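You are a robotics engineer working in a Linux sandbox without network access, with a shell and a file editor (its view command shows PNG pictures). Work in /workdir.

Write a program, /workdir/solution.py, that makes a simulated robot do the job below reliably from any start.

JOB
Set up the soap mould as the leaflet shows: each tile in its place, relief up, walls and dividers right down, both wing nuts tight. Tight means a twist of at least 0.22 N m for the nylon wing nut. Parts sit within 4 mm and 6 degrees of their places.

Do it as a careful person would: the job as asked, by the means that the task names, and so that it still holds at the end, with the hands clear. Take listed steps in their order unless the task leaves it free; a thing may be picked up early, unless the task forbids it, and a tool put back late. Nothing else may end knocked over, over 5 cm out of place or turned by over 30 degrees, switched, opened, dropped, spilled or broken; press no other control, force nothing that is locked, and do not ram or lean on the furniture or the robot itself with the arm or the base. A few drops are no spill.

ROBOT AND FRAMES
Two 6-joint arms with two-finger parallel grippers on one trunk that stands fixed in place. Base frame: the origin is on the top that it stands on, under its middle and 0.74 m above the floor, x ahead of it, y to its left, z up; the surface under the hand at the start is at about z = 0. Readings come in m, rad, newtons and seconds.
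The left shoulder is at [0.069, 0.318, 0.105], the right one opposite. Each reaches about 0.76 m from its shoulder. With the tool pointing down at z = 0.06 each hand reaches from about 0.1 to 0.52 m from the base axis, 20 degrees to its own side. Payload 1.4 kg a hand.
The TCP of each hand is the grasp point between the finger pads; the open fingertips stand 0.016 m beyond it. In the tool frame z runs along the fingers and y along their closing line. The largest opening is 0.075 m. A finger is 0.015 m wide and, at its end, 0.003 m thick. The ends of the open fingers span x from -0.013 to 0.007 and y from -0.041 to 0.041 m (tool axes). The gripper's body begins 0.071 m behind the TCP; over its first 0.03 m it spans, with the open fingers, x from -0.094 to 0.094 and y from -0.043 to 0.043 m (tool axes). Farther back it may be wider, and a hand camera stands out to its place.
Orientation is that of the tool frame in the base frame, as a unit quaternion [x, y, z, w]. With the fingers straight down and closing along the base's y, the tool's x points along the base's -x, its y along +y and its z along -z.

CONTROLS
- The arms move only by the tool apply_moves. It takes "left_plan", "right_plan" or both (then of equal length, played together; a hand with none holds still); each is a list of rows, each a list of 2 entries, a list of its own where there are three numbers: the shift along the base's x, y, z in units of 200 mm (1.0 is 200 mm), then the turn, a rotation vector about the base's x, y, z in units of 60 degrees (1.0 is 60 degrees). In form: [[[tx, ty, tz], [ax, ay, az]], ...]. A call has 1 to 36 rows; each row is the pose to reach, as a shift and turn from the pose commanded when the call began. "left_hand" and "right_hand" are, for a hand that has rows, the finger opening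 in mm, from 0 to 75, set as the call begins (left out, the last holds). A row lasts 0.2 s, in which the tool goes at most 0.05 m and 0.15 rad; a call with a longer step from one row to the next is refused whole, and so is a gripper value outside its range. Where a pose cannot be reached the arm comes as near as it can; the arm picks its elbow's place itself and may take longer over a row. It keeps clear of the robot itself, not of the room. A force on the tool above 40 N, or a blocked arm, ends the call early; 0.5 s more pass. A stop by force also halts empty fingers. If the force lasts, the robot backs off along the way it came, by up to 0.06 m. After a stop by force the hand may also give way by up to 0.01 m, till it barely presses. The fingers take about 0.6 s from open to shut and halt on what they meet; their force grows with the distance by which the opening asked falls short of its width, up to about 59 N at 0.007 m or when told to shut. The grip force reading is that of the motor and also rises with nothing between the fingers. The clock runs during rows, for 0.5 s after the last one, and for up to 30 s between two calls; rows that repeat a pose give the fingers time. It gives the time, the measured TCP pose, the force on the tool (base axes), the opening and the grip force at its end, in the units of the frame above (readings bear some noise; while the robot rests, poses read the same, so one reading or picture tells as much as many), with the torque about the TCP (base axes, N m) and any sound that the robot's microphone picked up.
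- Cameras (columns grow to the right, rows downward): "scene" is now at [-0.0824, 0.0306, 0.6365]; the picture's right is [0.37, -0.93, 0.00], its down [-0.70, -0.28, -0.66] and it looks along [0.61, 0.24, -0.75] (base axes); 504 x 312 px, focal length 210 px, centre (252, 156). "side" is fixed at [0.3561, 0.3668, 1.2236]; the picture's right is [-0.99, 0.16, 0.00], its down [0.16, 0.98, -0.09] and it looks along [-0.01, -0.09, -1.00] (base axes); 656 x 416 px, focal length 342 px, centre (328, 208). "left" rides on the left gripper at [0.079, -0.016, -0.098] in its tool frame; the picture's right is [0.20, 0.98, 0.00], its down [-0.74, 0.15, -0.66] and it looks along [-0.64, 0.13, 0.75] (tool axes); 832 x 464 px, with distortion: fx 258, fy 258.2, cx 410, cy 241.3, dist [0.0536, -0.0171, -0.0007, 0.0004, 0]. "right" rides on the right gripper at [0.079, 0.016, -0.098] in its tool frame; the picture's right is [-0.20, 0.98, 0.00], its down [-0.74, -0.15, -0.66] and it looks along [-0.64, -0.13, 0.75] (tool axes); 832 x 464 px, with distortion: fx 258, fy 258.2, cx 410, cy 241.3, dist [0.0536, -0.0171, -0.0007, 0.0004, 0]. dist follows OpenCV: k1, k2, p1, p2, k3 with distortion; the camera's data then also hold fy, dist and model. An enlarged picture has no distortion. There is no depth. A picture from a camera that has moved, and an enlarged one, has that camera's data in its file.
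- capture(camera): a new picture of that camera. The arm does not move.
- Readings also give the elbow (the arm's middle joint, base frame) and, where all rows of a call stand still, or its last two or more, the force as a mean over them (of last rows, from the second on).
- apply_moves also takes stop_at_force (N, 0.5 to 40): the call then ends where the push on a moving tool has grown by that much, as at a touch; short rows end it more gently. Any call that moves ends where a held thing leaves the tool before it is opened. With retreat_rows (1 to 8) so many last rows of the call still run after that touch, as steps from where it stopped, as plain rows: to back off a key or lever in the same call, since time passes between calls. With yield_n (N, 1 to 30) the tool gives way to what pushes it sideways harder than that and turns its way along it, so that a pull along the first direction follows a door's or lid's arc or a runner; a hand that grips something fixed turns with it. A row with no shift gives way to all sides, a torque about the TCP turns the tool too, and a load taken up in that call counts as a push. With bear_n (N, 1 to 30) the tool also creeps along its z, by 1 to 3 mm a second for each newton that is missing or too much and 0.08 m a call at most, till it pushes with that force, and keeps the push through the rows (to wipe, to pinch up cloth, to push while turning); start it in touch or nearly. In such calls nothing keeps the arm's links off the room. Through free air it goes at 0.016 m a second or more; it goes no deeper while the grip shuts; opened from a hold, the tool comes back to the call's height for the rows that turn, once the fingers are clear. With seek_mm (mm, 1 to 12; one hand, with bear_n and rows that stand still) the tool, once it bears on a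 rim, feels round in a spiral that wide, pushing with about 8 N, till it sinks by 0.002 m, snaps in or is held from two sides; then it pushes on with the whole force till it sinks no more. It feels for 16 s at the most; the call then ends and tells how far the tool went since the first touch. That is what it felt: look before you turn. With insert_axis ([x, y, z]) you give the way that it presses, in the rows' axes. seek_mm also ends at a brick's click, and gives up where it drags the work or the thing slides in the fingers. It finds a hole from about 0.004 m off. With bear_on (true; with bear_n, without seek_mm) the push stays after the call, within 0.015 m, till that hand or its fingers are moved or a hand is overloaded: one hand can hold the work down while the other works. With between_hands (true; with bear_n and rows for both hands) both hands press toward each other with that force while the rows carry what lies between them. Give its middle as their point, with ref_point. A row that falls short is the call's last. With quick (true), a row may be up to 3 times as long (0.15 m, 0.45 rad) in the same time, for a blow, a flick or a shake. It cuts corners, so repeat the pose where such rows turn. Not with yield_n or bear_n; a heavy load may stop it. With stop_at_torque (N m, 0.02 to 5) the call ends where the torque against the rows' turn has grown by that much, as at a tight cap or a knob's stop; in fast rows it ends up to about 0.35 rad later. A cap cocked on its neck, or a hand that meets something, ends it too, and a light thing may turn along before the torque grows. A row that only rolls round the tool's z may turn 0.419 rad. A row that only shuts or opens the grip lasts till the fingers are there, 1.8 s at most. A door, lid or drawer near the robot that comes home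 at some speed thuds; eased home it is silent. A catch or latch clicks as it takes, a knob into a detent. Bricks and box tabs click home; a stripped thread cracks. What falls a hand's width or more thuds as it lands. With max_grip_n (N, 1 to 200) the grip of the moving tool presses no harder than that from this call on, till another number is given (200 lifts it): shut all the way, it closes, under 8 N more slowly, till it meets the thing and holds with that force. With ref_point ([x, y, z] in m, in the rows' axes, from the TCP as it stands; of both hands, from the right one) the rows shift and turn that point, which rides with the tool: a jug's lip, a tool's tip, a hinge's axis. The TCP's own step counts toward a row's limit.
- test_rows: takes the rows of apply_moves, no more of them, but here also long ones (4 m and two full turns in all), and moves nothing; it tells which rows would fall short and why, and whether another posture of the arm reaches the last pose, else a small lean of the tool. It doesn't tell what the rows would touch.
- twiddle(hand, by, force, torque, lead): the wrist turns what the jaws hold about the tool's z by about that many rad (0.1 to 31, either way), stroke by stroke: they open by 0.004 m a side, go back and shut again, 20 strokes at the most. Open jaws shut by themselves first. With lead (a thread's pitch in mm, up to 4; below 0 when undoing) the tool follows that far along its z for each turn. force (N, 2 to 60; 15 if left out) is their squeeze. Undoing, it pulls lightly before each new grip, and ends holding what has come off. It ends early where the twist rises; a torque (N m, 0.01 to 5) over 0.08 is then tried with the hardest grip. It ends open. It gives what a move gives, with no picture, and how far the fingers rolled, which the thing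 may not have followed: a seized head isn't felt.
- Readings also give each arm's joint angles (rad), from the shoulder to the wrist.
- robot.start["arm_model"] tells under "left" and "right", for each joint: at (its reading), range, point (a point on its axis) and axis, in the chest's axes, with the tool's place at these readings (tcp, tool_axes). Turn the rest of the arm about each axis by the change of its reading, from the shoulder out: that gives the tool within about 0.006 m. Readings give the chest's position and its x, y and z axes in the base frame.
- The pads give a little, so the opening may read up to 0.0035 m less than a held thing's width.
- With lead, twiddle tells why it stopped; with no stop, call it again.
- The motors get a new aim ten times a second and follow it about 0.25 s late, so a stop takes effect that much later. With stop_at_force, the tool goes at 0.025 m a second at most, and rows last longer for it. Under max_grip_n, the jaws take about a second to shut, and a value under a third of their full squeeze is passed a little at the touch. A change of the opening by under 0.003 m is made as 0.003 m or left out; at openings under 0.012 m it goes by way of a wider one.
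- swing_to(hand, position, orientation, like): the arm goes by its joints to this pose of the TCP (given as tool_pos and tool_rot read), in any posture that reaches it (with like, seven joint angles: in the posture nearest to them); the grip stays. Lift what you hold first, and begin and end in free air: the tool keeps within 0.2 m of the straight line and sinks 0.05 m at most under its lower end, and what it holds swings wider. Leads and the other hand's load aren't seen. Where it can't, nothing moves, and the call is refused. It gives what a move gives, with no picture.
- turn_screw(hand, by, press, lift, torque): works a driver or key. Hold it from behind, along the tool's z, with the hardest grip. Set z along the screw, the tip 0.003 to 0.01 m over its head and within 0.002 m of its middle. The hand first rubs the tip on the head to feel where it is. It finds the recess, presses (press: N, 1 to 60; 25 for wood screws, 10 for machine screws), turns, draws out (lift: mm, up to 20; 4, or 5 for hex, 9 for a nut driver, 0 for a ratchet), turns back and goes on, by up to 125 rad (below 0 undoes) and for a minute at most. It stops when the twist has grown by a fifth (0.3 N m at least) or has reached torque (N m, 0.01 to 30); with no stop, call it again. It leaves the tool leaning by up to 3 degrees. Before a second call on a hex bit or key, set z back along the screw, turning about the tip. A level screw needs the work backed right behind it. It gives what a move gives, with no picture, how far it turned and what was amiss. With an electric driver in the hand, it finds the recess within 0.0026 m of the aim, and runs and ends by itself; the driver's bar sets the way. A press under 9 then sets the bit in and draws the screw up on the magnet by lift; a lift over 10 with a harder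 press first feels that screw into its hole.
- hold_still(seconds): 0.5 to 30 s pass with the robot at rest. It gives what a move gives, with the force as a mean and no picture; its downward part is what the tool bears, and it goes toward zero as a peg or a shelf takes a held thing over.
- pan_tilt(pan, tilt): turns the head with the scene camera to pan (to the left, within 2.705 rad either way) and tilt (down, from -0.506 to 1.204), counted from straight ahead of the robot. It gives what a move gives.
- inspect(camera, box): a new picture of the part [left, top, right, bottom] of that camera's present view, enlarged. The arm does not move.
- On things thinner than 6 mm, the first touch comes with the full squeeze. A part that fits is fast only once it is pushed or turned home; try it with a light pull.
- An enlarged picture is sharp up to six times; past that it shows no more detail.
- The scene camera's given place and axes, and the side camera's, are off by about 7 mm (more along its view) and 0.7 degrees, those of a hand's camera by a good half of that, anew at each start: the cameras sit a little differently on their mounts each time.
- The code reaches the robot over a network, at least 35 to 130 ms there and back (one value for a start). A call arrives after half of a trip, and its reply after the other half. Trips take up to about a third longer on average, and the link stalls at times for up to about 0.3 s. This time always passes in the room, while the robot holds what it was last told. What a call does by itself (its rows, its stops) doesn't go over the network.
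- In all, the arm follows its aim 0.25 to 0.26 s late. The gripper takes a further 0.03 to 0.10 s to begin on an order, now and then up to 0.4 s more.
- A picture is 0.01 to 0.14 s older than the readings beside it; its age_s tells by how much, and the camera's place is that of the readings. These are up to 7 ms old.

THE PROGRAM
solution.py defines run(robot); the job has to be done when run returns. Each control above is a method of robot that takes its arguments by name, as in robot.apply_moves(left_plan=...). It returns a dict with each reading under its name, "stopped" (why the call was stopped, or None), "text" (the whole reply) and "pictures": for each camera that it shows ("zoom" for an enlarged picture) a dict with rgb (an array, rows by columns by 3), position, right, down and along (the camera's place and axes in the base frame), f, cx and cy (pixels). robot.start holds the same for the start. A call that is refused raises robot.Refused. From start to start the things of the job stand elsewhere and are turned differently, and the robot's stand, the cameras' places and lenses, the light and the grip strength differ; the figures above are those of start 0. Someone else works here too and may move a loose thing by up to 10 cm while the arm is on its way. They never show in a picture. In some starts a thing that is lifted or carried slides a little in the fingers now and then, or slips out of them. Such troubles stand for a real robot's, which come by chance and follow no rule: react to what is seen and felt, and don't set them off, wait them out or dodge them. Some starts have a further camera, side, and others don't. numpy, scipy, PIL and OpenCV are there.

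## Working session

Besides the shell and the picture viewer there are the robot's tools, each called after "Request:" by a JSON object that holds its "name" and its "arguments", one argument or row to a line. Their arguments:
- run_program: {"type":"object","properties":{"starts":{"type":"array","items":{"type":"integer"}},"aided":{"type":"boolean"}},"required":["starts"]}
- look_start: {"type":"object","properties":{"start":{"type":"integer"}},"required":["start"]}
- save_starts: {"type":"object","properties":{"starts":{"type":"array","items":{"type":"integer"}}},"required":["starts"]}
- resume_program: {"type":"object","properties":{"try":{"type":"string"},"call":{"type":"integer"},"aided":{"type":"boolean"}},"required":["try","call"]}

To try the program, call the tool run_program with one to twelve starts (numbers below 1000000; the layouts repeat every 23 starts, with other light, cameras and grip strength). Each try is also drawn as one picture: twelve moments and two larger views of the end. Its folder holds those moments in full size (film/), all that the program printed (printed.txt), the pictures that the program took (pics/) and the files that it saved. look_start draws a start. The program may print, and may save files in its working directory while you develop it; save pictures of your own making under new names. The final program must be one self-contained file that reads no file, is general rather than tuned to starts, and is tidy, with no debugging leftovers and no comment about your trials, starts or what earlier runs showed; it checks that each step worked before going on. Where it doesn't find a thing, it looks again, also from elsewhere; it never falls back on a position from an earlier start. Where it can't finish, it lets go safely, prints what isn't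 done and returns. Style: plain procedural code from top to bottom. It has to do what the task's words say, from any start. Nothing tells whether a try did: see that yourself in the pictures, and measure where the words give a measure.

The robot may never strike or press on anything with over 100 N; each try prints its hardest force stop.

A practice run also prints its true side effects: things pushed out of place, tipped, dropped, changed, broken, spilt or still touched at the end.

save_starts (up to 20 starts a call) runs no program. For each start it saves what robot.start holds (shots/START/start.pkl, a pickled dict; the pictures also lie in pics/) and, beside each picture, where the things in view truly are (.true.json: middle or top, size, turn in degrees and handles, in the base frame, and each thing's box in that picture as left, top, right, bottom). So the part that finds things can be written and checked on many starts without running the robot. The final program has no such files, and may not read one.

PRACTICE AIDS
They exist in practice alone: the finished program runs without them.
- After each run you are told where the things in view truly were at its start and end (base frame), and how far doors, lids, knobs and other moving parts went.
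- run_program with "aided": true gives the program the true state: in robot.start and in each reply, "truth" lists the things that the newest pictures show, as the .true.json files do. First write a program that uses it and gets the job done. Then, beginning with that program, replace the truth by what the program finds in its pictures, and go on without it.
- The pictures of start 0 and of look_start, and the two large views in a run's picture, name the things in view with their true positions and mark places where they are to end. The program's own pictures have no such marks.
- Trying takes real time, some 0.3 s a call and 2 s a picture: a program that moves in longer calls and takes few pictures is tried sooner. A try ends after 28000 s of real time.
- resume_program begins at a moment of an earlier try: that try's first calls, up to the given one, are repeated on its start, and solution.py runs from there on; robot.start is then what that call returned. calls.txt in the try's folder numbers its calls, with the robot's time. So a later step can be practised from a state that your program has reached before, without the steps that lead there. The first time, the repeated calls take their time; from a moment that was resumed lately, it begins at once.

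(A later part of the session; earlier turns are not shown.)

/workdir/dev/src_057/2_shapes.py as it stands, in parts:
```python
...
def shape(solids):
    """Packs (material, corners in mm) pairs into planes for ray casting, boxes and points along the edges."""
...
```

```bash
cd /workdir && cat src/7z_fallen.py src/9z_job.py
```

```text
# ---------------------------------------------------------------- finding a part that has fallen or been moved

def face_points(kind):
    """Points spread over the faces of a part's bulk, and for each the outward normal times its share of area."""
    low, high = (SHAPES[kind]["boxes"][0] if kind == "cleat"
                 else SHAPES[kind]["box"] * ([0.9, 0.6, 0.9] if kind == "nut" else 1))
    counts = np.clip(np.round((high - low) / np.cbrt(np.prod(high - low)) * 3.5), 1, 16).astype(int)
    points, areas = [], []
    for axis in range(3):
        for sign, side in ((-1, low), (1, high)):
            steps = [side[k:k + 1] if k == axis else low[k] + (np.arange(n) + 0.5) / n * (high - low)[k]
                     for k, n in enumerate(counts)]
            points.append(np.stack(np.meshgrid(*steps), -1).reshape(-1, 3))
            areas += [sign * np.eye(3)[axis] * np.prod(np.delete((high - low) / counts, axis))] * len(points[-1])
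    return np.vstack(points), np.array(areas)


def relief_map(job):
    """The height of the known things over the bench, in cells of 2 mm."""
    placed = [(name, solid, job["poses"][name])
              for name, solid, _ in bench_scene(job) if job["poses"][name][2, 3] < 0.12]
    return np.maximum(from_above(cells(*BENCH, 0.002), placed)[0], 0).astype(np.float32)


def evidence(job, view, kind):
    """For every second pixel: whether it speaks for (1) or against (-1) the part, and the known things' depth."""
    m, camera = SHAPES[kind]["material"][0], camera_of(view)
    poses, own = poses_with(job, [view]), view["material"][::2, ::2] == SHAPES[kind]["material"][0]
    rays = rays_of(view, camera, np.argwhere(np.ones_like(own))[:, ::-1] * 2.0)
    depth, material, _ = cast(camera[:3, 3], rays,
                              [(name, solid, poses[name] @ local) for name, solid, local in bench_scene(job)])
    known = cv2.dilate((material == m).reshape(own.shape).astype(np.uint8), np.ones((3, 3))) > 0
    points = camera[:3, 3] + rays * np.minimum(depth, 2)[:, None] / np.where(material == 0, 1.1, 1)[:, None]
    on_bench = (free_of_clutter(job["clutter"], points[:, :2]) > 0).reshape(own.shape)
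    value = np.where(own, 1.0 * (~known & on_bench), -1) * ~silhouettes(job, view, view["only here"])[::2, ::2]
    return np.dstack([cv2.GaussianBlur(value.astype(np.float32), (0, 0), 1),
                      depth.reshape(own.shape)]).astype(np.float32)


def tumbled(job, views, kind, near=None):
    """Likely poses for a part that may lie anyhow, even on other things, judged by the materials in the views."""
    rng, heights = np.random.default_rng(job["setbacks"]), relief_map(job)
    (points, areas), rim = face_points(kind), SHAPES[kind]["points"]
    points, feet = points - middle(kind), np.vstack([rim[::len(rim) // 150 + 1], points]) - middle(kind)
    maps, radius, seeds = [evidence(job, view, kind) for view in views], norm(feet).max(), []
    for view, values in zip(views, maps):
        camera = camera_of(view)
        rays = rays_of(view, camera, np.argwhere(values[..., 0] > 0.6)[:, ::-1] * 2.0)
        height = rng.uniform(0, 0.07, (len(rays), 1))
        xy = camera[:2, 3] + rays[:, :2] * (height - camera[2, 3]) / np.minimum(rays[:, 2:], -0.01)
        seeds.append(xy if near is None else xy[norm(xy - near[:2]) < radius + 0.06])
    if not sum(len(xy) for xy in seeds):
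        return []

    def weigh(R, xy):
        turned_feet = feet @ R.transpose(0, 2, 1)
        gaps = turned_feet[..., 2] - sample(heights, (turned_feet[..., :2] + xy[:, None] - BENCH[0])[..., ::-1] / 0.002)
        centre = np.c_[xy, -gaps.min(1)]
        ways = rz(np.arange(8) * np.pi / 4)[:, 0]
        tipping = np.max([np.where(turned_feet @ way > -0.003, gaps, 1).min(1) for way in ways], 0) + centre[:, 2]
        world, facing, score = points @ R.transpose(0, 2, 1) + centre[:, None], areas @ R.transpose(0, 2, 1), 0
        for view, values in zip(views, maps):
            camera = camera_of(view)
            rays = world - camera[:3, 3]
            seen = rays @ camera[:3, :3]
            uv = project(view, seen)
            value, depth = np.moveaxis(sample(values, uv / 2), -1, 0)
            shown = ((uv > 0) & (uv < view["size"])).all(2) & (seen[..., 2] < depth + 0.003)
            score += (value * shown * np.maximum(-(facing * rays).sum(2), 0) / norm(rays)).sum(1)
        return score / len(views) / (norm(areas).sum() / 4) - 15 * tipping, centre

    n, faces = 6000, np.array([rx(k * np.pi / 2) for k in range(2)] + [ry(np.pi / 2)])
    R = (rz(rng.uniform(0, 2 * np.pi, n)) @ rx(rng.normal(size=n) * rng.choice([0, 0.15, 0.5], n))
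         @ rz(rng.uniform(0, 2 * np.pi, n)))
    R, xy = R @ rng.choice(faces, n), rng.choice(np.vstack(seeds), n) + rng.normal(size=(n, 2)) * 0.15 * radius
    score, centre = (np.concatenate(column)
                     for column in zip(*[weigh(R[k:k + 1000], xy[k:k + 1000]) for k in range(0, n, 1000)]))
    for count, size in zip((60, 50, 40, 30, 24, 18, 12, 10, 8, 6, 5), np.geomspace(0.012, 0.0012, 11)):
        keep, extent = [], np.abs(R) @ np.ptp(SHAPES[kind]["box"], axis=0)
        for k in np.argsort(-score)[:1500]:
            if len(keep) == count:
                break
            if (norm(centre[keep] - centre[k]) + norm(extent[keep] - extent[k])).min(initial=1) > 0.25 * radius:
                keep.append(k)
        layout = len(keep), 1200 // count, 5
        steps = rng.normal(size=layout) * size * rng.choice([0, 0.5, 1.5], layout)
        steps[:, 0] = 0
        turns = rot((steps[..., 2:] / np.maximum(norm(np.cross(feet[:, None], np.eye(3))).max(0), 0.02)).reshape(-1, 3))
        R, xy = np.repeat(R[keep], 1200 // count, 0) @ turns, (centre[keep, None, :2] + steps[..., :2]).reshape(-1, 2)
        score, centre = weigh(R, xy)
        best = score.reshape(len(keep), -1).argmax(1) + np.arange(len(keep)) * (1200 // count)
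        R, score, centre = R[best], score[best], centre[best]
    return [pose(R[k], centre[k] - R[k] @ middle(kind)) for k in np.argsort(-score) if score[k] > 0.5 * score.max()]


def best_guess(job, views, name, guesses):
    """Fits each guess at a missing part's pose to the views. Gives how well the best one shows, and its pose.

    A part with nothing to lean on most likely lies level."""
    kind, around, tries = job["kind"][name], obstacles(job), [(0, None)]
    scene, poses = bench_scene(job) + [(name, SHAPES[kind], np.eye(4))], poses_with(job, views)
    radii = np.ptp(SHAPES[kind]["box"], axis=0)[[[1, 2], [0, 2], [0, 1]]].max(1) / 2
    degrees = np.degrees(0.003 / np.maximum(radii, 0.02))
    for T in guesses + [T @ flipped(kind) for T in guesses if kind in ("cleat", "nut")]:
        alone = clearance(T[None], part_balls(kind, pose()), around, bench=False)[0] > 0.004
        for level in {False, alone}:
            spread = ((3, 3, 0), (0, 0, degrees.min())) if level else (3, degrees, T @ pose(p=middle(kind)))
            start = search(views, scene, dict(poses, **{name: levelled(kind, T)[0] if level else T}),
                           [name], {name}, *spread)
            start[name] = right_way_round(views, scene, start, name, kind)
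            lying = belief(job, name, start) if level else prior(name, None, start[name], 5, 5)
            result = fit(views, scene, start, [lying], {name}, (5, 3, 3), 3.0)
            likely = 1 - alone * np.clip(40 * levelled(kind, result["poses"][name])[1] - 0.1, 0, 0.3)
            tries.append((likely * shows(job, result, name) * min(result["count"][name] / 60, 1) ** 0.3,
                          result["poses"][name]))
    return best_of(tries)


def close_views(job, centre):
    """Pictures of a place from the nearer hand, taken from two sides and fitted to the known parts."""
    views = []
    for arm in sorted(ARMS, key=lambda arm: norm(centre - arm_foot(arm))):
        for q in [] if views or holds(job, arm) else viewpoints(job, arm, [centre], 3)[1:]:
            travel(job, arm, q, 0.075)
            view = kept(job, look(job, arm, centre + corners_of(np.array([[-0.12, -0.12, 0], [0.12, 0.12, 0.04]]))))
            result = fit([view], bench_scene(job), poses_with(job, [view]),
                         [prior(view["body"], None, view["pose"], 1, 0.2)], landmarks(job), (5, 3))
            views.append(with_materials(job, dict(view, pose=result["poses"][view["body"]])))
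    return views


def track_down(job, name, views, guesses):
    """Looks for a part however it lies: first in the head's views, then from close by. Says whether it was found."""
    kind, last = job["kind"][name], job["last seen"].get(name, job["poses"]["base"])
    job["poses"].pop(name, None)
    merit, T = best_guess(job, views, name,
                          [T for T in guesses + tumbled(job, views, kind) if not ruled_out(job, kind, T)])
    places = [apply(last, middle(kind)), last[:3, 3] + np.random.default_rng(job["setbacks"]).normal(size=3) * 0.1]
    if merit > 0.45:
        guesses, centre = [T] + guesses, apply(T, middle(kind))
        places = [centre] + [place for place in places if norm((place - centre)[:2]) > 0.05]
    for place in places:
        close = close_views(job, place * [1, 1, 0])
        closer, U = best_guess(job, close, name, guesses + tumbled(job, close, kind, place)) if close else (0, None)
        if closer > 0.6 or merit > 0.8:
            job["poses"][name] = U if closer > 0.6 else T
            return True
    if merit > 0.45:
        rule_out(job, kind, T)
    return False

# ---------------------------------------------------------------- the job

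def begin(robot):
    """All that the program knows, as one dict; at first only what the start's readings tell."""
    start = robot.start
    job = {"robot": robot, "now": dict(start), "first pan": start["head pan, tilt"][0],
           "lens": dict(start["pictures"], head=start["pictures"]["scene"]),
           "head": camera_pose(start["pictures"]["scene"]), "bench colour": {},
           "walls": [], "clutter": np.ones(cells(*BENCH, CELL).shape[:2], np.float32),
           "adrift": set(ARMS), "out": set(ARMS), "calibrated": False,
           "kind": {"base": "base", "rack": "rack"}, "poses": {}, "last seen": {}, "doubted": set(),
           "held": None, "placed": {}, "tight": set(), "squared": [], "in vain": [], "failed": {}, "setbacks": 0}
    job["command"] = {arm: joints(job, arm) for arm in ARMS}
    job["nominal mount"] = dict({arm: inv(read_pose(job, arm)) @ camera_pose(job["lens"][arm]) for arm in ARMS},
                                head=np.eye(4))
    for kind, _ in sum(STEPS, []):
        job["kind"][f"{kind} {sum(other == kind for other in job['kind'].values()) + 1}"] = kind
    return job


def parts(job):
    return [name for name, kind in job["kind"].items() if kind in ENTRY]


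def prepare(job):
    """Finds the parts and what stands around them, and calibrates the robot on them."""
    job.update(stand=dict.fromkeys(ARMS + ["head"], np.eye(4)), mount=dict(job["nominal mount"]), poses={},
               calibration=dict.fromkeys(ARMS, np.zeros(6)), joint_error=dict.fromkeys(ARMS, np.zeros(6)))
    views = [wide_view(job, vantage) for vantage in VANTAGES]
    for names, least_area in ((["base"], 0.05), (parts(job), 0.0064)):
        merits = survey(job, names, views)
        if "base" not in job["poses"]:
            raise Setback("the mould's base is not to be seen")
        merits.update(find_rack(job, views))
        align_head(job, views)
        map_clutter(job, views, least_area)
    calibrate(job, views)
    job["doubted"] = {name for name in merits if merits[name] < LIKELY}


def find_rack(job, views):
    """Fits the rack and its dividers as one, trying the supposed long divider as either row. Gives their merits."""
    names = ["rack"] + [name for name in parts(job) if job["kind"][name] in DIVIDERS]
    slots = [np.eye(4)] + [shift(x, y, RACK_TOP) for kind in DIVIDERS for x, y in RACK_SLOTS[kind]]
    row, tries = job["poses"].get(names[1]), [(0.5, None)]
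    for turn, y in [] if row is None else [(turn, y) for turn in (0, np.pi) for y in (-0.024, 0.024)]:
        rack = pose(rz(heading(row) + turn), apply(row, (0, y, 0)) * [1, 1, 0])
        trial = dict(job, poses=dict(job["poses"], **{name: rack @ slot for name, slot in zip(names, slots)}))
        tries.append((find_group(trial, views, names, (0, 5)), trial["poses"]))
    poses = best_of(tries)[1]
    job["poses"].update(poses or {})
    return dict.fromkeys(names if poses else [], SURE)


def empty(job, seats):
    return [(kind, seat) for kind, seat in seats if not any(seat is taken for taken in job["placed"].values())]


def open_seats(job):
    """The seats that are still empty in the first step that is not done."""
    return next((empty(job, step) for step in STEPS if empty(job, step)), [])


def loose_nuts(job):
    return [name for name in job["placed"] if job["kind"][name] == "nut" and name not in job["tight"]]


def next_move(job):
    """Brings one part to its seat, or a stage nearer to it. A part that lies astray on the mould goes first."""
    if loose_nuts(job) and not job["held"]:
        cleat = askew_cleat(job, loose_nuts(job)[0])
        return square_up(job, cleat) if cleat else screw_down(job, loose_nuts(job)[0])
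    seats, loose = open_seats(job), [name for name in parts(job) if name in job["poses"] and name not in job["placed"]]
    in_hand = [job["held"]["name"]] if job["held"] else []
    astray = [name for name in loose if on_mould(job, name) and name not in in_hand]
    due = [name for name in loose if job["kind"][name] in dict(seats)]
    plan = plan_move(job, in_hand or astray or due, [] if len(in_hand + astray) > 1 else seats)
    if plan is None:
        for name in [] if in_hand else astray or due:
            job["doubted"].add(name)
            rule_out(job, job["kind"][name], job["poses"][name])
        raise Setback("no way is found to take the next part")
    try:
        if job["held"] or pick(job, plan):
            (put_in if "seat" in plan else hand_over if "next grasp" in plan else put_down)(job, plan)
    except Setback:
        job["failed"].setdefault(job["kind"][plan["name"]], []).append(plan["grasp"])
        raise


def get_clear(job, arm):
    """Lifts what the hand holds over the mould, or else lets go of whatever is between its fingers and draws back."""
    held = job["held"]
    if holds(job, arm):
        lowest = outline(job, held["name"])[:, 2].min()
        if lowest < 0.1 and glide(job, arm, [shift(0, 0, 0.105 - lowest) @ tool(job, arm)], step=0.008):
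            let_go(job)
    elif held or tool(job, arm)[2, 3] < 0.125:
        glide(job, arm, [tool(job, arm)] * 2, jaws=opening(job, arm) + 0.012 * (job["now"][arm + "_finger_force"] > 3))
        glide(job, arm, [aim(job, arm) @ shift(0, 0, -0.05 if held else -0.03)], step=0.008)


def camera_beliefs(views):
    return [prior(view["body"], None, view["pose"], 0.8, 0.1) for view in views]


def find_group(job, views, names, spreads=(0, 5, 25, 60)):
    """Finds some things again that move as one. Gives how well they show, or 0 if they are not found."""
    scene, before, best = bench_scene(job), poses_with(job, views), (0.4, None)
    for mm in spreads:
        if best[0] < 0.7:
            poses = search(views, scene, before, names, set(names), (mm, mm, 0), (0, 0, mm / 4)) if mm else before
            priors = camera_beliefs(views) + [belief(job, name, poses) for name in names]
            result = fit(views, scene, poses, priors, set(names), (6, 4, 3), 3.0)
            if total_share(result, names) > best[0] + 0.03:
                best = total_share(result, names), result
    if best[1] is None:
        return 0
    adopt(job, best[1], names)
    return best[0]


def out_of_place(job, views, names):
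    """Those of the named parts that do not show where they should in the views."""
    poses = poses_with(job, views)
    priors = camera_beliefs(views) + [prior(name, None, poses[name], 0.7, 0.3) for name in job["poses"]]
    result = fit(views, bench_scene(job), poses, priors, set(job["poses"]), (4, 3), 3.0)
    return [name for name in names if result["count"][name] > 40 and shows(job, result, name) < 0.5]


def take_stock(job):
    """Gets the hands out of the way, and finds anew the mould and each part that is not where it was."""
    for arm in sorted(job["out"], key=lambda arm: holds(job, arm)):
        get_clear(job, arm)
    views = [wide_view(job, vantage) for vantage in VANTAGES[:2]]
    job["last seen"].update(job["poses"])
    for name in job["doubted"]:
        job["poses"].pop(name, None)
        job["placed"].pop(name, None)
    if not find_group(job, views, mould(job)):
        raise Setback("the mould is not to be seen")
    loose = [name for name in parts(job) if name not in job["placed"]
             and not (job["held"] and job["held"]["name"] == name)]
    if "rack" in job["poses"] and out_of_place(job, views, ["rack"]):
        find_group(job, views, ["rack"])
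    lost = [name for name in loose if name not in job["poses"]]
    lost += out_of_place(job, views, [name for name in loose if name in job["poses"]])
    merits = survey(job, lost, views)
    spotted = {name: job["poses"].pop(name) for name in lost if name in job["poses"]}
    for name in sorted(lost, key=merits.get, reverse=True):
        guesses = [poses[name] for poses in (spotted, job["last seen"]) if name in poses]
        if job["kind"][name] == "nut" and placed_of(job, "cleat"):
            guesses += [on_stud(job, seat, 0.004, yaw) for _, seat in empty(job, STEPS[-1])
                        for yaw in np.arange(4) * np.pi / 4]
        track_down(job, name, views, guesses)
    exposed = [name for name in job["placed"]
               if job["kind"][name] in TILES + ("wall",) and not placed_of(job, "long divider")]
    for name in out_of_place(job, views, exposed) if exposed else []:
        seat = job["placed"].pop(name)
        if not track_down(job, name, views, [job["last seen"][name]]) or sits_in(job, name, seat, 0.0015):
            job["placed"][name], job["poses"][name] = seat, job["last seen"][name]
    for name in [name for name in lost if name in job["poses"]]:
        for kind, seat in empty(job, sum(STEPS, [])):
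            if kind == job["kind"][name] and sits_in(job, name, seat):
                job["placed"][name] = seat
    job["doubted"].clear()


def work(job):
    """Goes through the leaflet's steps, taking stock after each setback, till all is done or many tries fail."""
    tries, done, unsure = 0, 0, False
    while (open_seats(job) or loose_nuts(job) or unsure) and tries < 14:
        try:
            if not job["calibrated"]:
                prepare(job)
            elif unsure or job["doubted"]:
                take_stock(job)
            unsure = False
            if open_seats(job) or loose_nuts(job):
                next_move(job)
        except Exception as setback:
            print("Setback:", setback)
            job["setbacks"], unsure = job["setbacks"] + 1, True
            if job["held"]:
                job["held"]["setbacks"] += 1
        progress = len(job["placed"]) + len(job["tight"])
        tries, done = (0, progress) if progress > done else (tries + 1, done)


def finish(job):
    """Lays down what is still held, takes the hands clear, and tells what is not done."""
    try:
        if job["held"]:
            plan = plan_aside(job, job["held"]["name"], job["held"])
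            if plan:
                put_down(job, plan)
        for arm in sorted(job["out"]):
            get_clear(job, arm)
            rest(job, arm)
    except Exception as setback:
        print("Setback:", setback)
    undone = [f"{name} is not in place" for name in parts(job) if name not in job["placed"]]
    undone += [f"{name} is not tight" for name in loose_nuts(job)]
    print("Not done: " + "; ".join(undone) if undone else "The mould is set up.")


def run(robot):
    job = begin(robot)
    work(job)
    finish(job)
```

```bash
cd /workdir && cat src/7_calibration.py; grep -n '^27 \|^7[0-9] ' runs/064_start135/trace.txt | cut -c1-700 | sed -n 6,20p; python dev/m.py 2 0.75 runs/064_start135/fit_0027_find_group.jpg runs/064_start135/fit_0385_sight.jpg
```

```text
# ---------------------------------------------------------------- calibrating the arms and cameras on the parts

FINGERTIP = np.array([0.0, 0.0, 0.016])


def fingertips_seen(job, arm):
    """Where the point between the fingertips lies for the hand's camera, or None if the fingers show badly."""
    views = []
    for width in (0.02, 0.075):
        set_jaws(job, arm, width)
        view = look(job, arm, apply(tool(job, arm), np.array(cuboid(-30, 15, -55, 55, -20, 25)) / 1000))
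        view["only here"] = [("hand", FINGERS[k], shift(0, k * opening(job, arm) / 2, 0)) for k in (-1, 1)]
        views.append(dict(view, body="camera", mount=np.eye(4)))
    nominal = job["nominal mount"][arm]
    poses = search(views, [], {"hand": np.eye(4), "camera": nominal}, ["camera"], {"hand"}, 3.5, 0.1)
    result = fit(views, [], poses, [prior("camera", None, nominal, 4, 0.2)], {"hand"}, (5, 3, 2), 2.0)
    return apply(inv(result["poses"]["camera"]), FINGERTIP) if result["share"]["hand"] > 0.7 else None


def viewpoints(job, arm, centres, count, earlier=()):
    """Joint angles, as unlike each other and the earlier ones as may be, to look at a centre from a safe height."""
    rng, chosen, n = np.random.default_rng(job["setbacks"]), list(earlier), 800
    centre = rng.choice(centres, n) + [0, 0, 0.02]
    bearing = np.arctan2(*(centre - arm_foot(arm)).T[1::-1])
    R = (rz(bearing) @ ry(-rng.uniform(-0.2, 0.9, n))
         @ rx(rng.uniform(-0.45, 0.45, n)) @ rz(rng.uniform(-1.2, 1.2, n)) @ DOWN)
    tools = pose(R, centre - R[:, :, 2] * rng.uniform(0.14, 0.21, (n, 1)))
    q, margin = joints_for(job, arm, tools)
    room = np.minimum(clearance(tools, hand_balls(arm, 0.075), obstacles(job)),
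                      room_for_arm(job, arm, q, obstacles(job)))
    q = q[(margin > 0.1) & (tools[:, 2, 3] > 0.14) & (room > 0.035)]
    while len(q) and len(chosen) < len(earlier) + count:
        gaps = norm((q[:, None] - chosen) * [3, 2, 2, 1, 1, 0.6]).min(1) if chosen else -norm(q - q.mean(0))
        chosen.append(q[gaps.argmax()])
    return chosen[len(earlier):]


def landmarks(job):
    return {name for name in job["poses"] if job["kind"][name] != "nut"}


def total_share(result, names):
    found = sum(result["share"][name] * result["count"][name] for name in names)
    return found / (sum(result["count"][name] for name in names) + 10)


def anchored(job, view, mm, degrees):
    """The view with its camera's pose fitted to the parts in it; None if that fails."""
    body, scene, poses, names = view["body"], bench_scene(job), poses_with(job, [view]), landmarks(job)
    for spread in (1, 2, 0.5, 3):
        start = search([view], scene, poses, [body], names, spread * mm,
                       spread * degrees, view["pose"] @ shift(0, 0, 0.1))
        result = fit([view], scene, start, [prior(body, None, start[body], 10, 2)], names, (8, 5, 3), 5.0)
        if total_share(result, names) > 0.55:
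            return dict(view, pose=result["poses"][body], covariance=result["covariance"][body], maps={})
    return None


def adjust(job, views):
    """Fits the parts and the views' cameras to one another."""
    poses, names = poses_with(job, views), landmarks(job)
    priors = [prior(view["body"], None, view["pose"], 6, 0.6) for view in views]
    priors += [belief(job, name, poses) for name in names]
    result = fit(views, bench_scene(job), poses, priors, names, (6, 4, 3, 2), 6.0)
    job["poses"].update({name: result["poses"][name] for name in names})
    start = result["poses"]
    for view in views:
        alone = fit([view], bench_scene(job), start,
                    [prior(view["body"], None, start[view["body"]], 10, 2)], names, (2,), 6.0)
        view.update(pose=alone["poses"][view["body"]], covariance=alone["covariance"][view["body"]])


def solve_calibration(job, source, views, fingertips=None):
    """Finds how an arm or the head stands, how its joints misread and how its camera sits. Gives each view's misfit."""
    views = [view for view in views if view["source"] == source]
    mount_sigma = np.repeat([0.007, 0.012] if source == "head" else [0.004, 0.005], 3)
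    sigma = np.r_[0.015, 0.015, 0.004, 0.012, 0.02, 0.02, np.full(6, 0.03), mount_sigma]
    floor = np.diag(np.repeat([0.0007, 0.003], 3) ** 2)
    weights = [np.linalg.cholesky(inv(4 * view["covariance"] + floor)).T for view in views]

    def residuals(x):
        stand, joint_error, mount = (x * sigma).reshape(3, 6)
        job["stand"][source] = nudged(np.eye(4), stand)
        job["mount"][source] = nudged(job["nominal mount"][source], mount)
        job["calibration"][source] = job["joint_error"][source] = joint_error
        misfits = []
        for view, weight in zip(views, weights):
            T = job["stand"][source] @ view["reading"] if source == "head" else tool_for(job, source, view["reading"])
            misfits.append(weight @ offset(T @ job["mount"][source] @ inv(view["mount"]), view["pose"]))
        if fingertips is not None:
            misfits.append((apply(job["mount"][source], fingertips) - FINGERTIP) / 0.0003)
        return np.concatenate(misfits + [x])

    best = least_squares(residuals, np.zeros(len(sigma)), loss="soft_l1", f_scale=2, max_nfev=25).x
    return norm(residuals(best)[:6 * len(views)].reshape(-1, 6))


def align_head(job, views):
    """Makes the head's views agree with one another, by way of the parts that are known so far."""
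    fitted = list(filter(None, (anchored(job, view, 8, 1) for view in views)))
    adjust(job, fitted)
    solve_calibration(job, "head", fitted)
    for view in views:
        view["pose"] = job["stand"]["head"] @ view["reading"] @ job["mount"]["head"] @ inv(view["mount"])
    adjust(job, views)


def calibrate(job, head_views):
    """Has each hand look at the parts from several sides, and works out the errors of the arms and the head."""
    fingertips, views = dict.fromkeys(ARMS), []
    for arm in ARMS:
        rest(job, arm)
        fingertips[arm], count, visited = fingertips_seen(job, arm), 0, []
        solve_calibration(job, arm, views, fingertips[arm])
        for names in [["base"]] * 4 + [sorted(landmarks(job))] * 5:
            visited += viewpoints(job, arm, [job["poses"][name][:3, 3] for name in names], 1, visited)
            travel(job, arm, visited[-1] if visited else Q_REST)
            if fingertips[arm] is None:
                fingertips[arm] = fingertips_seen(job, arm)
            whole = view_of(job, arm, enlarged(job, arm, (0, 0) + job["lens"][arm]["rgb"].shape[1::-1]))
            view = anchored(job, kept(job, whole), *((4, 0.7) if count else (12, 2.0)))
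            if view:
                views, count = views + [view], count + 1
                solve_calibration(job, arm, views, fingertips[arm])
        if count < 4:
            raise Setback(f"the {arm} hand's camera does not find the parts")
    adjust(job, views)
    views += [anchored(job, view, 4, 0.4) or view for view in head_views]
    adjust(job, views)
    for source in ARMS + ["head"]:
        if np.median(solve_calibration(job, source, views, fingertips.get(source))) > 5:
            raise Setback(f"the pictures from the {source} camera do not agree")
    job["calibrated"] = True
7:27 solve_calibration head [0.2 0.3 0.2 0.5] dq[0. 0. 0. 0. 0. 0.] stand[-2.8 0.8 -2.3 0. 0. -0.1] mount[3.2 4. 5.9 0.2 0.1 -0.1]
8:27 map_clutter [784. -544.]
9:27 survey 4 views leaf 1:0.97[499 -38 0] sun 1:0.96[400 -167 0] flower 1:0.97[246 -152 0] leaf 2:0.96[422 -248 0] sun 2:0.94[517 -219 0] flower 2:0.95[613 -154 0] wall 1:0.90[314 289 0] wall 2:0.89[407 337 0] block 1:0.91[382 -408 0] block 2:0.79[116 -85 0] long divider 1:0.71[371 466 5] short divider 1:0.76[300 418 5] short divider 2:0.78[411 415 5] cleat 1:0.95[235 597 0] cleat 2:0.94[443 533 0] nut 1:0.94[460 64 7] nut 2:0.91[516 279 7]
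10:27 fit find_group x2 head 0.44/477 [0.2 -0.4 -0.2 -0.1 0. -0.1] | rack 0.39/199 [-0.2 3.2 0. 0. 0. 0.5] | long divider 1 0.09/143 [-6.1 2.8 -0.1 0. 0.4 0.2] | short divider 1 0.95/62 [1.4 2.3 0.1 0.9 -0.3 -0.5] | short divider 2 0.91/73 [0.7 3.2 0.1 1.6 -0.8 -0.7]
11:27 find_group rack 0.44377045388951314
12:27 fit find_group x2 head 0.77/739 [-0.1 0. 0.1 0. 0. 0. ] | long divider 1 0.75/123 [11. 1.8 0.4 1.3 -1.9 -1. ] | short divider 1 0.79/150 [-14.4 2.9 -0.4 1.8 -0.5 -0.2] | short divider 2 0.52/113 [1.2 1.7 0.1 2.3 0. 0.4]
13:27 find_group rack 0.7697328822820741
14:27 fit find_group x2 head 0.37/480 [0.3 -0.5 -0.1 -0.1 0. -0.1] | rack 0.39/186 [-4.4 2.5 0. 0. 0. 0.7] | long divider 1 0.74/123 [8. 1.8 0.4 1.6 -2.2 -1.6] | short divider 1 0.03/112 [-9.1 5. -0.1 -0.6 -1.3 1.9] | short divider 2 0.19/59 [-1.4 2. 0. 0.5 0. -0.3]
15:27 find_group rack 0
16:27 fit find_group x1 head 0.74/726 [-0.4 0.1 0. 0. 0.1 0.1] | rack 0.62/361 [-11. -2.1 0. 0. -0.1 0.5] | long divider 1 0.86/229 [-12.6 0. -0.7 2. 1.7 1.7] | short divider 1 0.93/73 [-9.9 -0.5 -0.2 1.7 -1.1 -0.1] | short divider 2 0.92/63 [-8.8 0.4 -0.3 1.2 -0.4 0.2]
17:27 find_group rack 0.7439760957229745
18:27 fit anchored x1 head 0.90/1507 [-1. 1.3 0.4 -0.1 0. 0. ]
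19:27 fit anchored x1 head 0.90/1466 [0.4 0.6 0.6 0. 0.1 -0.1]
20:27 fit anchored x1 head 0.91/705 [-1.5 -0.2 -1. 0. -0.1 0.1]
21:27 fit anchored x1 head 0.90/850 [-0.5 2.1 0. -0.2 0. -0.1]
```

View /workdir/dev/a.png

```text
read_image /workdir/dev/a.png failed: ret.returncode=1, ret.stderr=b'convert: the picture is 6048x468 pixels; each side may be at most 4096\n'
```

```bash
cd /workdir && cat dev/trace.py | head -200; cat dev/lib.py
```

```text
# ================= dev only
import re, pickle, time, json, os, traceback
np.set_printoptions(precision=1, suppress=True, linewidth=220)
LOG = open('trace.txt', 'w', buffering=1)
CALLS = [0]; SEEN = {}
class Proxy:
    def __init__(s, r): s.r = r; s.start = r.start; s.Refused = r.Refused
    def __getattr__(s, n):
        f = getattr(s.r, n)
        def g(*a, **k):
            CALLS[0] += 1
            out = f(*a, **k)
            if out.get('stopped'): log('   STOPPED', n, out['stopped'])
            if n not in ('inspect', 'capture'):
                for l in out.get('text', '').split('\n'):
                    key = re.sub(r'[-0-9.]+', '#', l)
                    if l.split(':')[0] not in s.start and 'mean force' not in l and 'joints allow' not in l and 'stopped in row' not in l and SEEN.setdefault(key, 0) < (50 if re.search('sound|heard|click|thud|crack', l) else 2):
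                        SEEN[key] += 1; log('   TEXT', n, l)
            return out
        return g
def log(*a): print(re.sub(r'\[ ', '[', re.sub(r'(?<![0-9])-0\.(?![0-9])', '0.', re.sub(' +', ' ', ' '.join(map(str, (CALLS[0],) + a))))), file=LOG)
def mmdeg(d): return np.r_[d[:3] * 1e3, np.degrees(d[3:])]
def draw(view, scene, poses, wanted, spacing=3.0):
    im = np.clip(view['rgb'], 0, 255).astype(np.uint8).copy()
    e = visible_edges(view, scene, poses, set(wanted), spacing)
    if len(e['uv']):
        e['at'], e['quality'] = edge_candidates(view, e, 3)
        gap, w, _ = edge_residuals(view, e, poses, [], 2.5)
        for p, g, ww in zip(e['uv'], gap, w):
            im[int(round(p[1])), int(round(p[0]))] = (0, 255, 255) if ww > 0.1 and abs(g) < 1.3 else (255, 0, 0)
    return im
DEPTH = [0]; LASTFIT = {}
_fit = fit
def fit(views, scene, poses, priors, wanted, *a, **k):
    r = _fit(views, scene, poses, priors, wanted, *a, **k)
    LASTFIT.update(views=views, scene=scene, r=r, wanted=wanted, priors=priors, n=LASTFIT.get('n', 0) + 1)
    return r
def show_fit(tag):
    if 'r' not in LASTFIT: return
    f = LASTFIT; r = f['r']
    ims = [draw(v, f['scene'], r['poses'], f['wanted']) for v in f['views']]
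    h = max(i.shape[0] for i in ims)
    cv2.imwrite(f'fit_{CALLS[0]:04d}_{tag}.jpg', np.hstack([np.pad(i, ((0, h - i.shape[0]), (0, 0), (0, 0))) for i in ims])[..., ::-1], [1, 92])
    out = []
    for p in f['priors']:
        P = r['poses'][p['parent']] if p['parent'] else np.eye(4)
        d = mmdeg(offset(inv(P) @ r['poses'][p['body']], p['nominal']))
        if p is f['priors'][-1] or p is f['priors'][0] or np.abs(d).max() > 2:
            out.append(f"{p['body'].split(' at ')[0]} {r['share'].get(p['body'], total_share(r, f['wanted'])):.2f}/{r['count'].get(p['body'], sum(r['count'].values()))} {d}")
    log('   fit', tag, f"x{f['n']}", ' | '.join(out)); LASTFIT.clear()
def traced(name, after=None, show=False):
    f = globals()[name]
    def g(*a, **k):
        t = time.time()
        if show: LASTFIT.clear()
        try:
            out = f(*a, **k)
        except Setback as e:
            if show: show_fit(name)
            log(name, 'SETBACK', e); raise
        if show: show_fit(name)
        try:
            if after: log(name, after(out, *a, **k))
        except Exception as e: log(name, 'trace error', e)
        return out
    globals()[name] = g
def forces(job, arm): return f"F{np.array(job['now'][arm + '_force']).round().astype(int)} lag{(offset(aim(job, arm), tool(job, arm))[:3] * 1e3).round().astype(int)}"
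traced('fingertips_seen', lambda o, *a: None if o is None else o * 1e3, True)
traced('anchored', None, True)
traced('solve_calibration', lambda o, job, c, *a: f"{c} {o} dq{np.degrees(job['calibration'][c])} stand{mmdeg(offset(job['stand'][c], np.eye(4)))} mount{mmdeg(offset(job['mount'][c], job['nominal mount'][c]))}")
traced('map_clutter', lambda o, job, *a: np.array([job['walls'][1][2][1], job['walls'][0][3][1]]) * 1e3)
traced('survey', lambda o, job, names, v: f"{len(v)} views " + ' '.join(f"{n}:{MERIT.get(n, 0):.2f}{np.round(job['poses'][n][:3, 3] * 1e3).astype(int) if n in job['poses'] else None}" for n in names))
MERIT = {}
_spot = spot
def spot(job, v, name, *a, **k):
    o = _spot(job, v, name, *a, **k); MERIT[name] = o[0]; return o
traced('sight', None, True)
traced('locate', None, True)
traced('plan_move', lambda p, *a: p and f"{p['name']} {p['grasp']['arm']} g{p['grasp']['index']} {'seat' if 'seat' in p else 'rough' if 'rough' in p else 'hand' if 'next grasp' in p else 'bench'} cost {p['cost']:.1f} {(p['goal'][:3, 3] * 1e3).astype(int)}")
traced('line_up', lambda o, job, arm, target, *a, **k: f"{mmdeg(offset(tool(job, arm), target))} {forces(job, arm)}")
traced('reach', lambda o, job, arm, target, **k: f"{mmdeg(offset(tool(job, arm), target))} {forces(job, arm)} q{joints(job, arm).round(2) * 10}")
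traced('scrub', lambda o, job, arm, *a: f"z {tool(job, arm)[2, 3] * 1e3:.1f} {forces(job, arm)}")
traced('lower', lambda o, job, arm, target, *a, **k: f"{mmdeg(offset(tool(job, arm), target))} z {tool(job, arm)[2, 3] * 1e3:.1f} {forces(job, arm)}")
traced('set_jaws', lambda o, job, arm, w, *a, **k: f"{arm} {w * 1e3:.1f} -> {opening(job, arm) * 1e3:.1f} {job['now'][arm + '_finger_force']} at {tool(job, arm)[:3, 3] * 1e3} {forces(job, arm)}")
traced('read_nut', lambda o, job, arm, name: f"{o * 1e3:.1f} yaw {np.degrees(heading(job['poses'][name])) % 180:.0f} cleats {[round(float(np.degrees(heading(inv(job['poses']['base']) @ T)) + 90) % 180 - 90, 1) for T in placed_of(job, 'cleat')]} rel {(np.degrees(heading(job['poses'][name]) - heading(tool(job, arm))) + 90) % 180 - 90:.0f}", True)
traced('plan_stroke', lambda o, *a: f"{o['arm']} {np.degrees(rotvec(o['lean']))} {np.degrees(o['first']):.0f}")
traced('turn_nut', lambda o, job, st, *a: f"{o} {job['now'][st['arm'] + '_wrist_torque'][2]:.2f} idle {np.median(st['idle']):.2f} left {stroke_yaw(job, st) - st['last']:.2f} of {st['first'] - st['last']:.2f} grip {job['now'][st['arm'] + '_finger_force']} {opening(job, st['arm']) * 1e3:.1f} off {(apply(tool(job, st['arm']), [-0.002, -0.001, 0.016]) - st['centre']) * 1e3} {forces(job, st['arm'])}")
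traced('find_group', lambda o, j, v, n, *a: f'{n[0]} {o}', True)
def rel(k, T, goal): return mmdeg(offset(min([inv(goal) @ T @ a for a in alike(k)], key=lambda A: apart(k, A, np.eye(4))), np.eye(4)))
traced('misfit', lambda o, k, T, goal: f"{k} {np.array(o) * 1e3} {rel(k, T, goal)}")
def save_state(job):
    st = {k: v for k, v in job.items() if k != 'robot'}
    st['now'] = {k: v for k, v in st['now'].items() if k != 'pictures'}
    seats = [s for step in STEPS for _, s in step]
    st['placed'] = {n: [i for i, s in enumerate(seats) if s is t][0] for n, t in job['placed'].items()}
    st['lens'] = {k: dict(v, rgb=np.zeros(v['rgb'].shape[:2] + (0,))) for k, v in job['lens'].items()}
    pickle.dump(st, open(f'state_{CALLS[0]:04d}.pkl', 'wb'))
def load_state(path, robot):
    job = pickle.load(open(path, 'rb')); job['robot'] = robot; job.setdefault('doubted', set()); job.setdefault('tight', set()); job.setdefault('in vain', []); job.setdefault('squared', [])
    seats = [s for step in STEPS for _, s in step]
    job['placed'] = {n: seats[i] for n, i in job['placed'].items()}
    if 'racks' in job:
        L = [T for k, T in job['racks'] if k == 'long divider'][0]; Sh = [T for k, T in job.pop('racks') if k != 'long divider'][0]
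        job['kind']['rack'] = 'rack'; job['poses']['rack'] = pose(rz(heading(L)), apply(L, (0, 0.024 * np.sign((inv(L) @ Sh)[1, 3]), 0)) * [1, 1, 0])
        job.update({'failed': {}, 'setbacks': 0, 'last seen': {}, 'bench colour': {'head': job['bench colour']}, 'doubted': set()})
    return job
import resource
_next_move, _take_stock, _prepare = next_move, take_stock, prepare
def staged(f):
    def g(job):
        if f is not _prepare: save_state(job)
        log('====', f.__name__, f"t={job['now']['time']:.0f} real={time.time() - T0:.0f} placed={len(job['placed'])} {resource.getrusage(0).ru_maxrss // 1000}MB")
        try:
            return f(job)
        except Setback as e:
            log('!!!!', e); raise
        except Exception as e:
            log('!!!! EXC', traceback.format_exc()[-700:]); print('EXC', repr(e)); raise
    return g
next_move, take_stock, prepare = map(staged, (next_move, take_stock, prepare))
_route = route
def route(*a):
    o = _route(*a)
    if o[1].min() < min(o[1][0], o[1][-1], 0.012) - 0.004: log('   route lacks', 'least', round(o[1].min() * 1e3), 'ends', (o[1][[0, -1]] * 1e3).round())
    return o
def brief(T): return None if T is None else f"{(T[:3, 3] * 1e3).astype(int)} up{T[2, :3].round(2) * 100} yaw {np.degrees(heading(T)):.0f}"
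traced('out_of_place', lambda o, *a: o)
traced('wall_faces', lambda o, *a: np.array(list(o.values())) * 1e3)
traced('square_up', lambda o, job, n: [round(float(np.degrees(heading(inv(job['poses']['base']) @ T)) + 90) % 180 - 90, 1) for T in placed_of(job, 'cleat')])
traced('push_outward', lambda o, *a: o)
_rwr = right_way_round
def right_way_round(views, scene, poses, name, kind):
    o = _rwr(views, scene, poses, name, kind)
    if kind in TILES and (views[0]['source'] != 'head' or o[2, 2] < 0.5):
        log('   marks', views[0]['source'], name, round(o[2, 2]), [round(float(sum(marks_seen(v, scene, dict(poses, **{name: T}), name, kind) for v in views)), 2) for T in (o, o @ flipped(kind))])
    return o
_best_guess = best_guess
def best_guess(job, views, name, guesses):
    t = time.time(); o = _best_guess(job, views, name, guesses)
    log('best_guess', name, views[0]['source'], len(guesses), f"{o[0]:.2f}", brief(o[1]), f"{time.time() - t:.0f}s")
    if o[1] is not None:
        scene = bench_scene(job) + [(name, SHAPES[job['kind'][name]], np.eye(4))]
        LASTFIT.update(views=views, scene=scene, r=dict(poses=dict(poses_with(job, views), **{name: o[1]})), wanted={name}, priors=[])
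        show_fit('guess_' + views[0]['source'])
    st = {k: v for k, v in job.items() if k not in ('robot', 'now', 'lens', 'placed')}
    pickle.dump((st, [dict(v, maps={}, rgb=v['rgb'].astype(np.uint8)) for v in views], name, guesses), open(f"guess_{CALLS[0]:04d}_{name[:4]}.pkl", 'wb'))
    return o
_play = play
def play(job, arm, path, *a, **k):
    first = job['command'][arm]
    o = _play(job, arm, path, *a, **k)
    if o and ('limit at 40' in o or 'blocked' in o or 'reach' in o):
        log('   was at', (first * 100).round(), 'now', (joints(job, arm) * 100).round(), forces(job, arm))
        pickle.dump((first, path, job['now']['text']), open(f'rows_{CALLS[0]:04d}.pkl', 'wb')); save_state(job)
        if 'QUIT_AT_STOP' in globals(): raise SystemExit
    return o
JOB = {}; _begin = begin
def begin(robot):
    JOB['job'] = _begin(robot); return JOB['job']
_run = run
T0 = time.time()
def run(robot):
    robot = Proxy(robot)
    try:
        if RESUME and robot.start['time'] > 1:
            def gap(p):
                now = pickle.load(open('/workdir/' + p, 'rb'))['now']
                return abs(now['time'] - robot.start['time']) + 1000 * sum(norm(np.subtract(now[k], robot.start.get(k, now[k]))) for k in ('left_tool_pos', 'right_tool_pos'))
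            path = min(RESUME, key=gap)
            CALLS[0] = int(path[-8:-4]); job = JOB['job'] = load_state('/workdir/' + path, robot); log('resumed', path, gap(path))
            EXPERIMENT(job) if 'EXPERIMENT' in globals() else (work(job), finish(job))
        else:
            _run(robot)
    except (Exception, SystemExit):
        log(traceback.format_exc()[-500:]); print(traceback.format_exc()[-100:])
    if JOB: save_state(JOB['job'])
    log("end", f"real={time.time() - T0:.0f}")
import pickle,time,json,sys,glob,os
from PIL import Image
for f in sorted(glob.glob('/workdir/src/[0-9]*.py')): exec(compile(open(f).read(),f,'exec'))
np.set_printoptions(precision=2,suppress=True,linewidth=200)
NAME={'mould base':'base','side wall':'wall','end block':'block','long divider':'long divider','short divider':'short divider','clamp cleat':'cleat','sun tile':'sun','leaf tile':'leaf','flower tile':'flower'}
LAY=json.load(open('/workdir/dev/layouts.json'))
def truth_of(s): return [(NAME[t['name']],pose(rz(np.radians(t['yaw'])),t['centre'][:2]+[t['foot_top_z'][0]])) for t in LAY[str(s%23)]]
def sheet(ims,cols,out='/workdir/dev/a.png',scale=1):
    h=max(i.shape[0] for i in ims);w=max(i.shape[1] for i in ims)
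    M=np.zeros((h*((len(ims)+cols-1)//cols),w*cols,3),np.uint8)
    for k,i in enumerate(ims): M[(k//cols)*h:,(k%cols)*w:][:i.shape[0],:i.shape[1]]=i
    Image.fromarray(cv2.resize(M,None,fx=scale,fy=scale,interpolation=cv2.INTER_AREA)).save(out)
def diff(A,B): d=offset(A,B); return np.r_[d[:3]*1e3,np.degrees(d[3:])]
def stitched(q): return dict(q[0],rgb=np.vstack([np.hstack([q[0]['rgb'],q[1]['rgb']]),np.hstack([q[2]['rgb'],q[3]['rgb']])]))

def load(path, robot=None):
    job = pickle.load(open(path, 'rb')); job['robot'] = robot; job.setdefault('doubted', set()); job.setdefault('tight', set()); job.setdefault('in vain', []); job.setdefault('squared', [])
    seats = [s for step in STEPS for _, s in step]
    job['placed'] = {n: seats[i] for n, i in job['placed'].items()}
    if 'racks' in job:
        L = [T for k, T in job['racks'] if k == 'long divider'][0]; Sh = [T for k, T in job.pop('racks') if k != 'long divider'][0]
        job['kind']['rack'] = 'rack'; job['poses']['rack'] = pose(rz(heading(L)), apply(L, (0, 0.024 * np.sign((inv(L) @ Sh)[1, 3]), 0)) * [1, 1, 0])
        job.update({'failed': {}, 'setbacks': 0, 'last seen': {}, 'bench colour': {'head': job['bench colour']}, 'doubted': set()})
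    return job

def pic(run,n):
    calls=[int(l.split()[0]) for l in open(f'/workdir/runs/{run}/calls.txt') if 'inspect' in l]
    files=sorted(glob.glob(f'/workdir/runs/{run}/pics/*_zoom.json'),key=lambda f:int(os.path.basename(f).split('_')[0]))
    f=files[calls.index(n)-len(calls)]; j=json.load(open(f)); j['rgb']=np.array(Image.open(f[:-4]+'png').convert('RGB')); return j
```

```bash
cd /workdir && python - <<'E'
import cv2, numpy as np
a=cv2.imread('runs/064_start135/fit_0027_find_group.jpg'); b=cv2.imread('runs/064_start135/fit_0385_sight.jpg'); c=cv2.imread('runs/064_start135/fit_0048_anchored.jpg')
print(a.shape,b.shape,c.shape)
w=a.shape[1]//8
cv2.imwrite('dev/a.png', np.vstack([np.hstack([b,c])[:, :1664], np.pad(np.hstack([a[150:550,4*w:5*w][:, 200:1008],a[150:550,2*w:3*w][:, :808]]),((0,0),(0,48),(0,0)))]))
E
grep -n 'find_group rack' runs/0[56]*/trace.txt | awk -F: '{r=$1; split($3,x," "); if (x[1]<40) v[r]=v[r]" "substr(x[4],1,4)} END{for (r in v) print r, v[r]}' | sort | cut -c6-100
```

```text
(624, 4032, 3) (461, 832, 3) (461, 832, 3)
052_start102/trace.txt  0.64 0.87 0.63 0.82
052_start103/trace.txt  0.49 0.91 0.44 0.86
052_start105/trace.txt  0.68 0.62 0.79 0.55
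052_start106/trace.txt  0.55 0.92 0.53 0.81
052_start107/trace.txt  0.76 0.62 0.89 0.52
052_start108/trace.txt  0.44 0.91 0.52 0.76
053_start109/trace.txt  0.46 0.82 0.51 0.69
053_start110/trace.txt  0.65 0.89 0.65 0.79
053_start112/trace.txt  0.52 0.88 0.53 0.74
053_start113/trace.txt  0.76 0.60 0.86 0.61
053_start114/trace.txt  0.44 0.91 0.46 0.78
053_start129/trace.txt  0.93 0 0.80 0.43
054_start115/trace.txt  0.61 0.86 0.64 0.75
054_start116/trace.txt  0.80 0.53 0.89 0.50
054_start117/trace.txt  0.81 0.51 0.94 0.45
054_start118/trace.txt  0.54 0.88 0.55 0.79
054_start119/trace.txt  0.75 0.52 0.88 0.44
054_start120/trace.txt  0.61 0.80 0.69 0.70
056_start121/trace.txt  0.50 0.90 0.61 0.78
056_start122/trace.txt  0.73 0.47 0.90 0
056_start123/trace.txt  0.48 0.80 0 0.93
056_start124/trace.txt  0.55 0.93 0.60 0.82
056_start125/trace.txt  0.62 0.87 0.63 0.76
056_start126/trace.txt  0.91 0.44 0.74 0.47
057_start127/trace.txt  0 0.92 0.44 0.79
057_start128/trace.txt  0.72 0.60 0.81 0.58
057_start130/trace.txt  0.56 0.88 0.58 0.71
057_start131/trace.txt  0 0.89 0.47 0.74
057_start132/trace.txt  0.48 0.82 0.52 0.68
057_start133/trace.txt  0.49 0.91 0.49 0.77
059_start131/trace.txt  0.74 0.44 0.88 0
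063_start110/trace.txt  0.62 0.90 0.65 0.82
063_start126/trace.txt  0.83 0.44 0.72 0.49
063_start130/trace.txt  0.55 0.87 0.59 0.78
063_start131/trace.txt  0.74 0.45 0.89 0
064_start134/trace.txt  0.73 0.57 0.82 0.57
064_start135/trace.txt  0.44 0.76 0 0.74
064_start136/trace.txt  0.70 0.59 0.81 0.63
064_start137/trace.txt  0.43 0.91 0.47 0.82
064_start138/trace.txt  0.62 0.84 0.63 0.77
064_start139/trace.txt  0.51 0.89 0.55 0.80Traceback (most recent call last):
  File "<stdin>", line 5, in <module>
    return _nx.concatenate(arrs, 0, dtype=dtype, casting=casting)
           ~~~~~~~~~~~~~~~^^^^^^^^^^^^^^^^^^^^^^^^^^^^^^^^^^^^^^^
ValueError: all the input array dimensions except for the concatenation axis must match exactly, but along dimension 1, the array at index 0 has size 1664 and the array at index 1 has size 856
```

```bash
cd /workdir && python - <<'E'
import cv2, numpy as np
a=cv2.imread('runs/064_start135/fit_0027_find_group.jpg'); b=cv2.imread('runs/064_start135/fit_0385_sight.jpg'); c=cv2.imread('runs/064_start135/fit_0048_anchored.jpg')
w=1008
cv2.imwrite('dev/a.png', np.vstack([np.hstack([b,c]), np.hstack([a[:460,w:2*w][:, :832],a[:460,2*w:3*w][:, :832]])]))
E
```

```text
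(no output)
```

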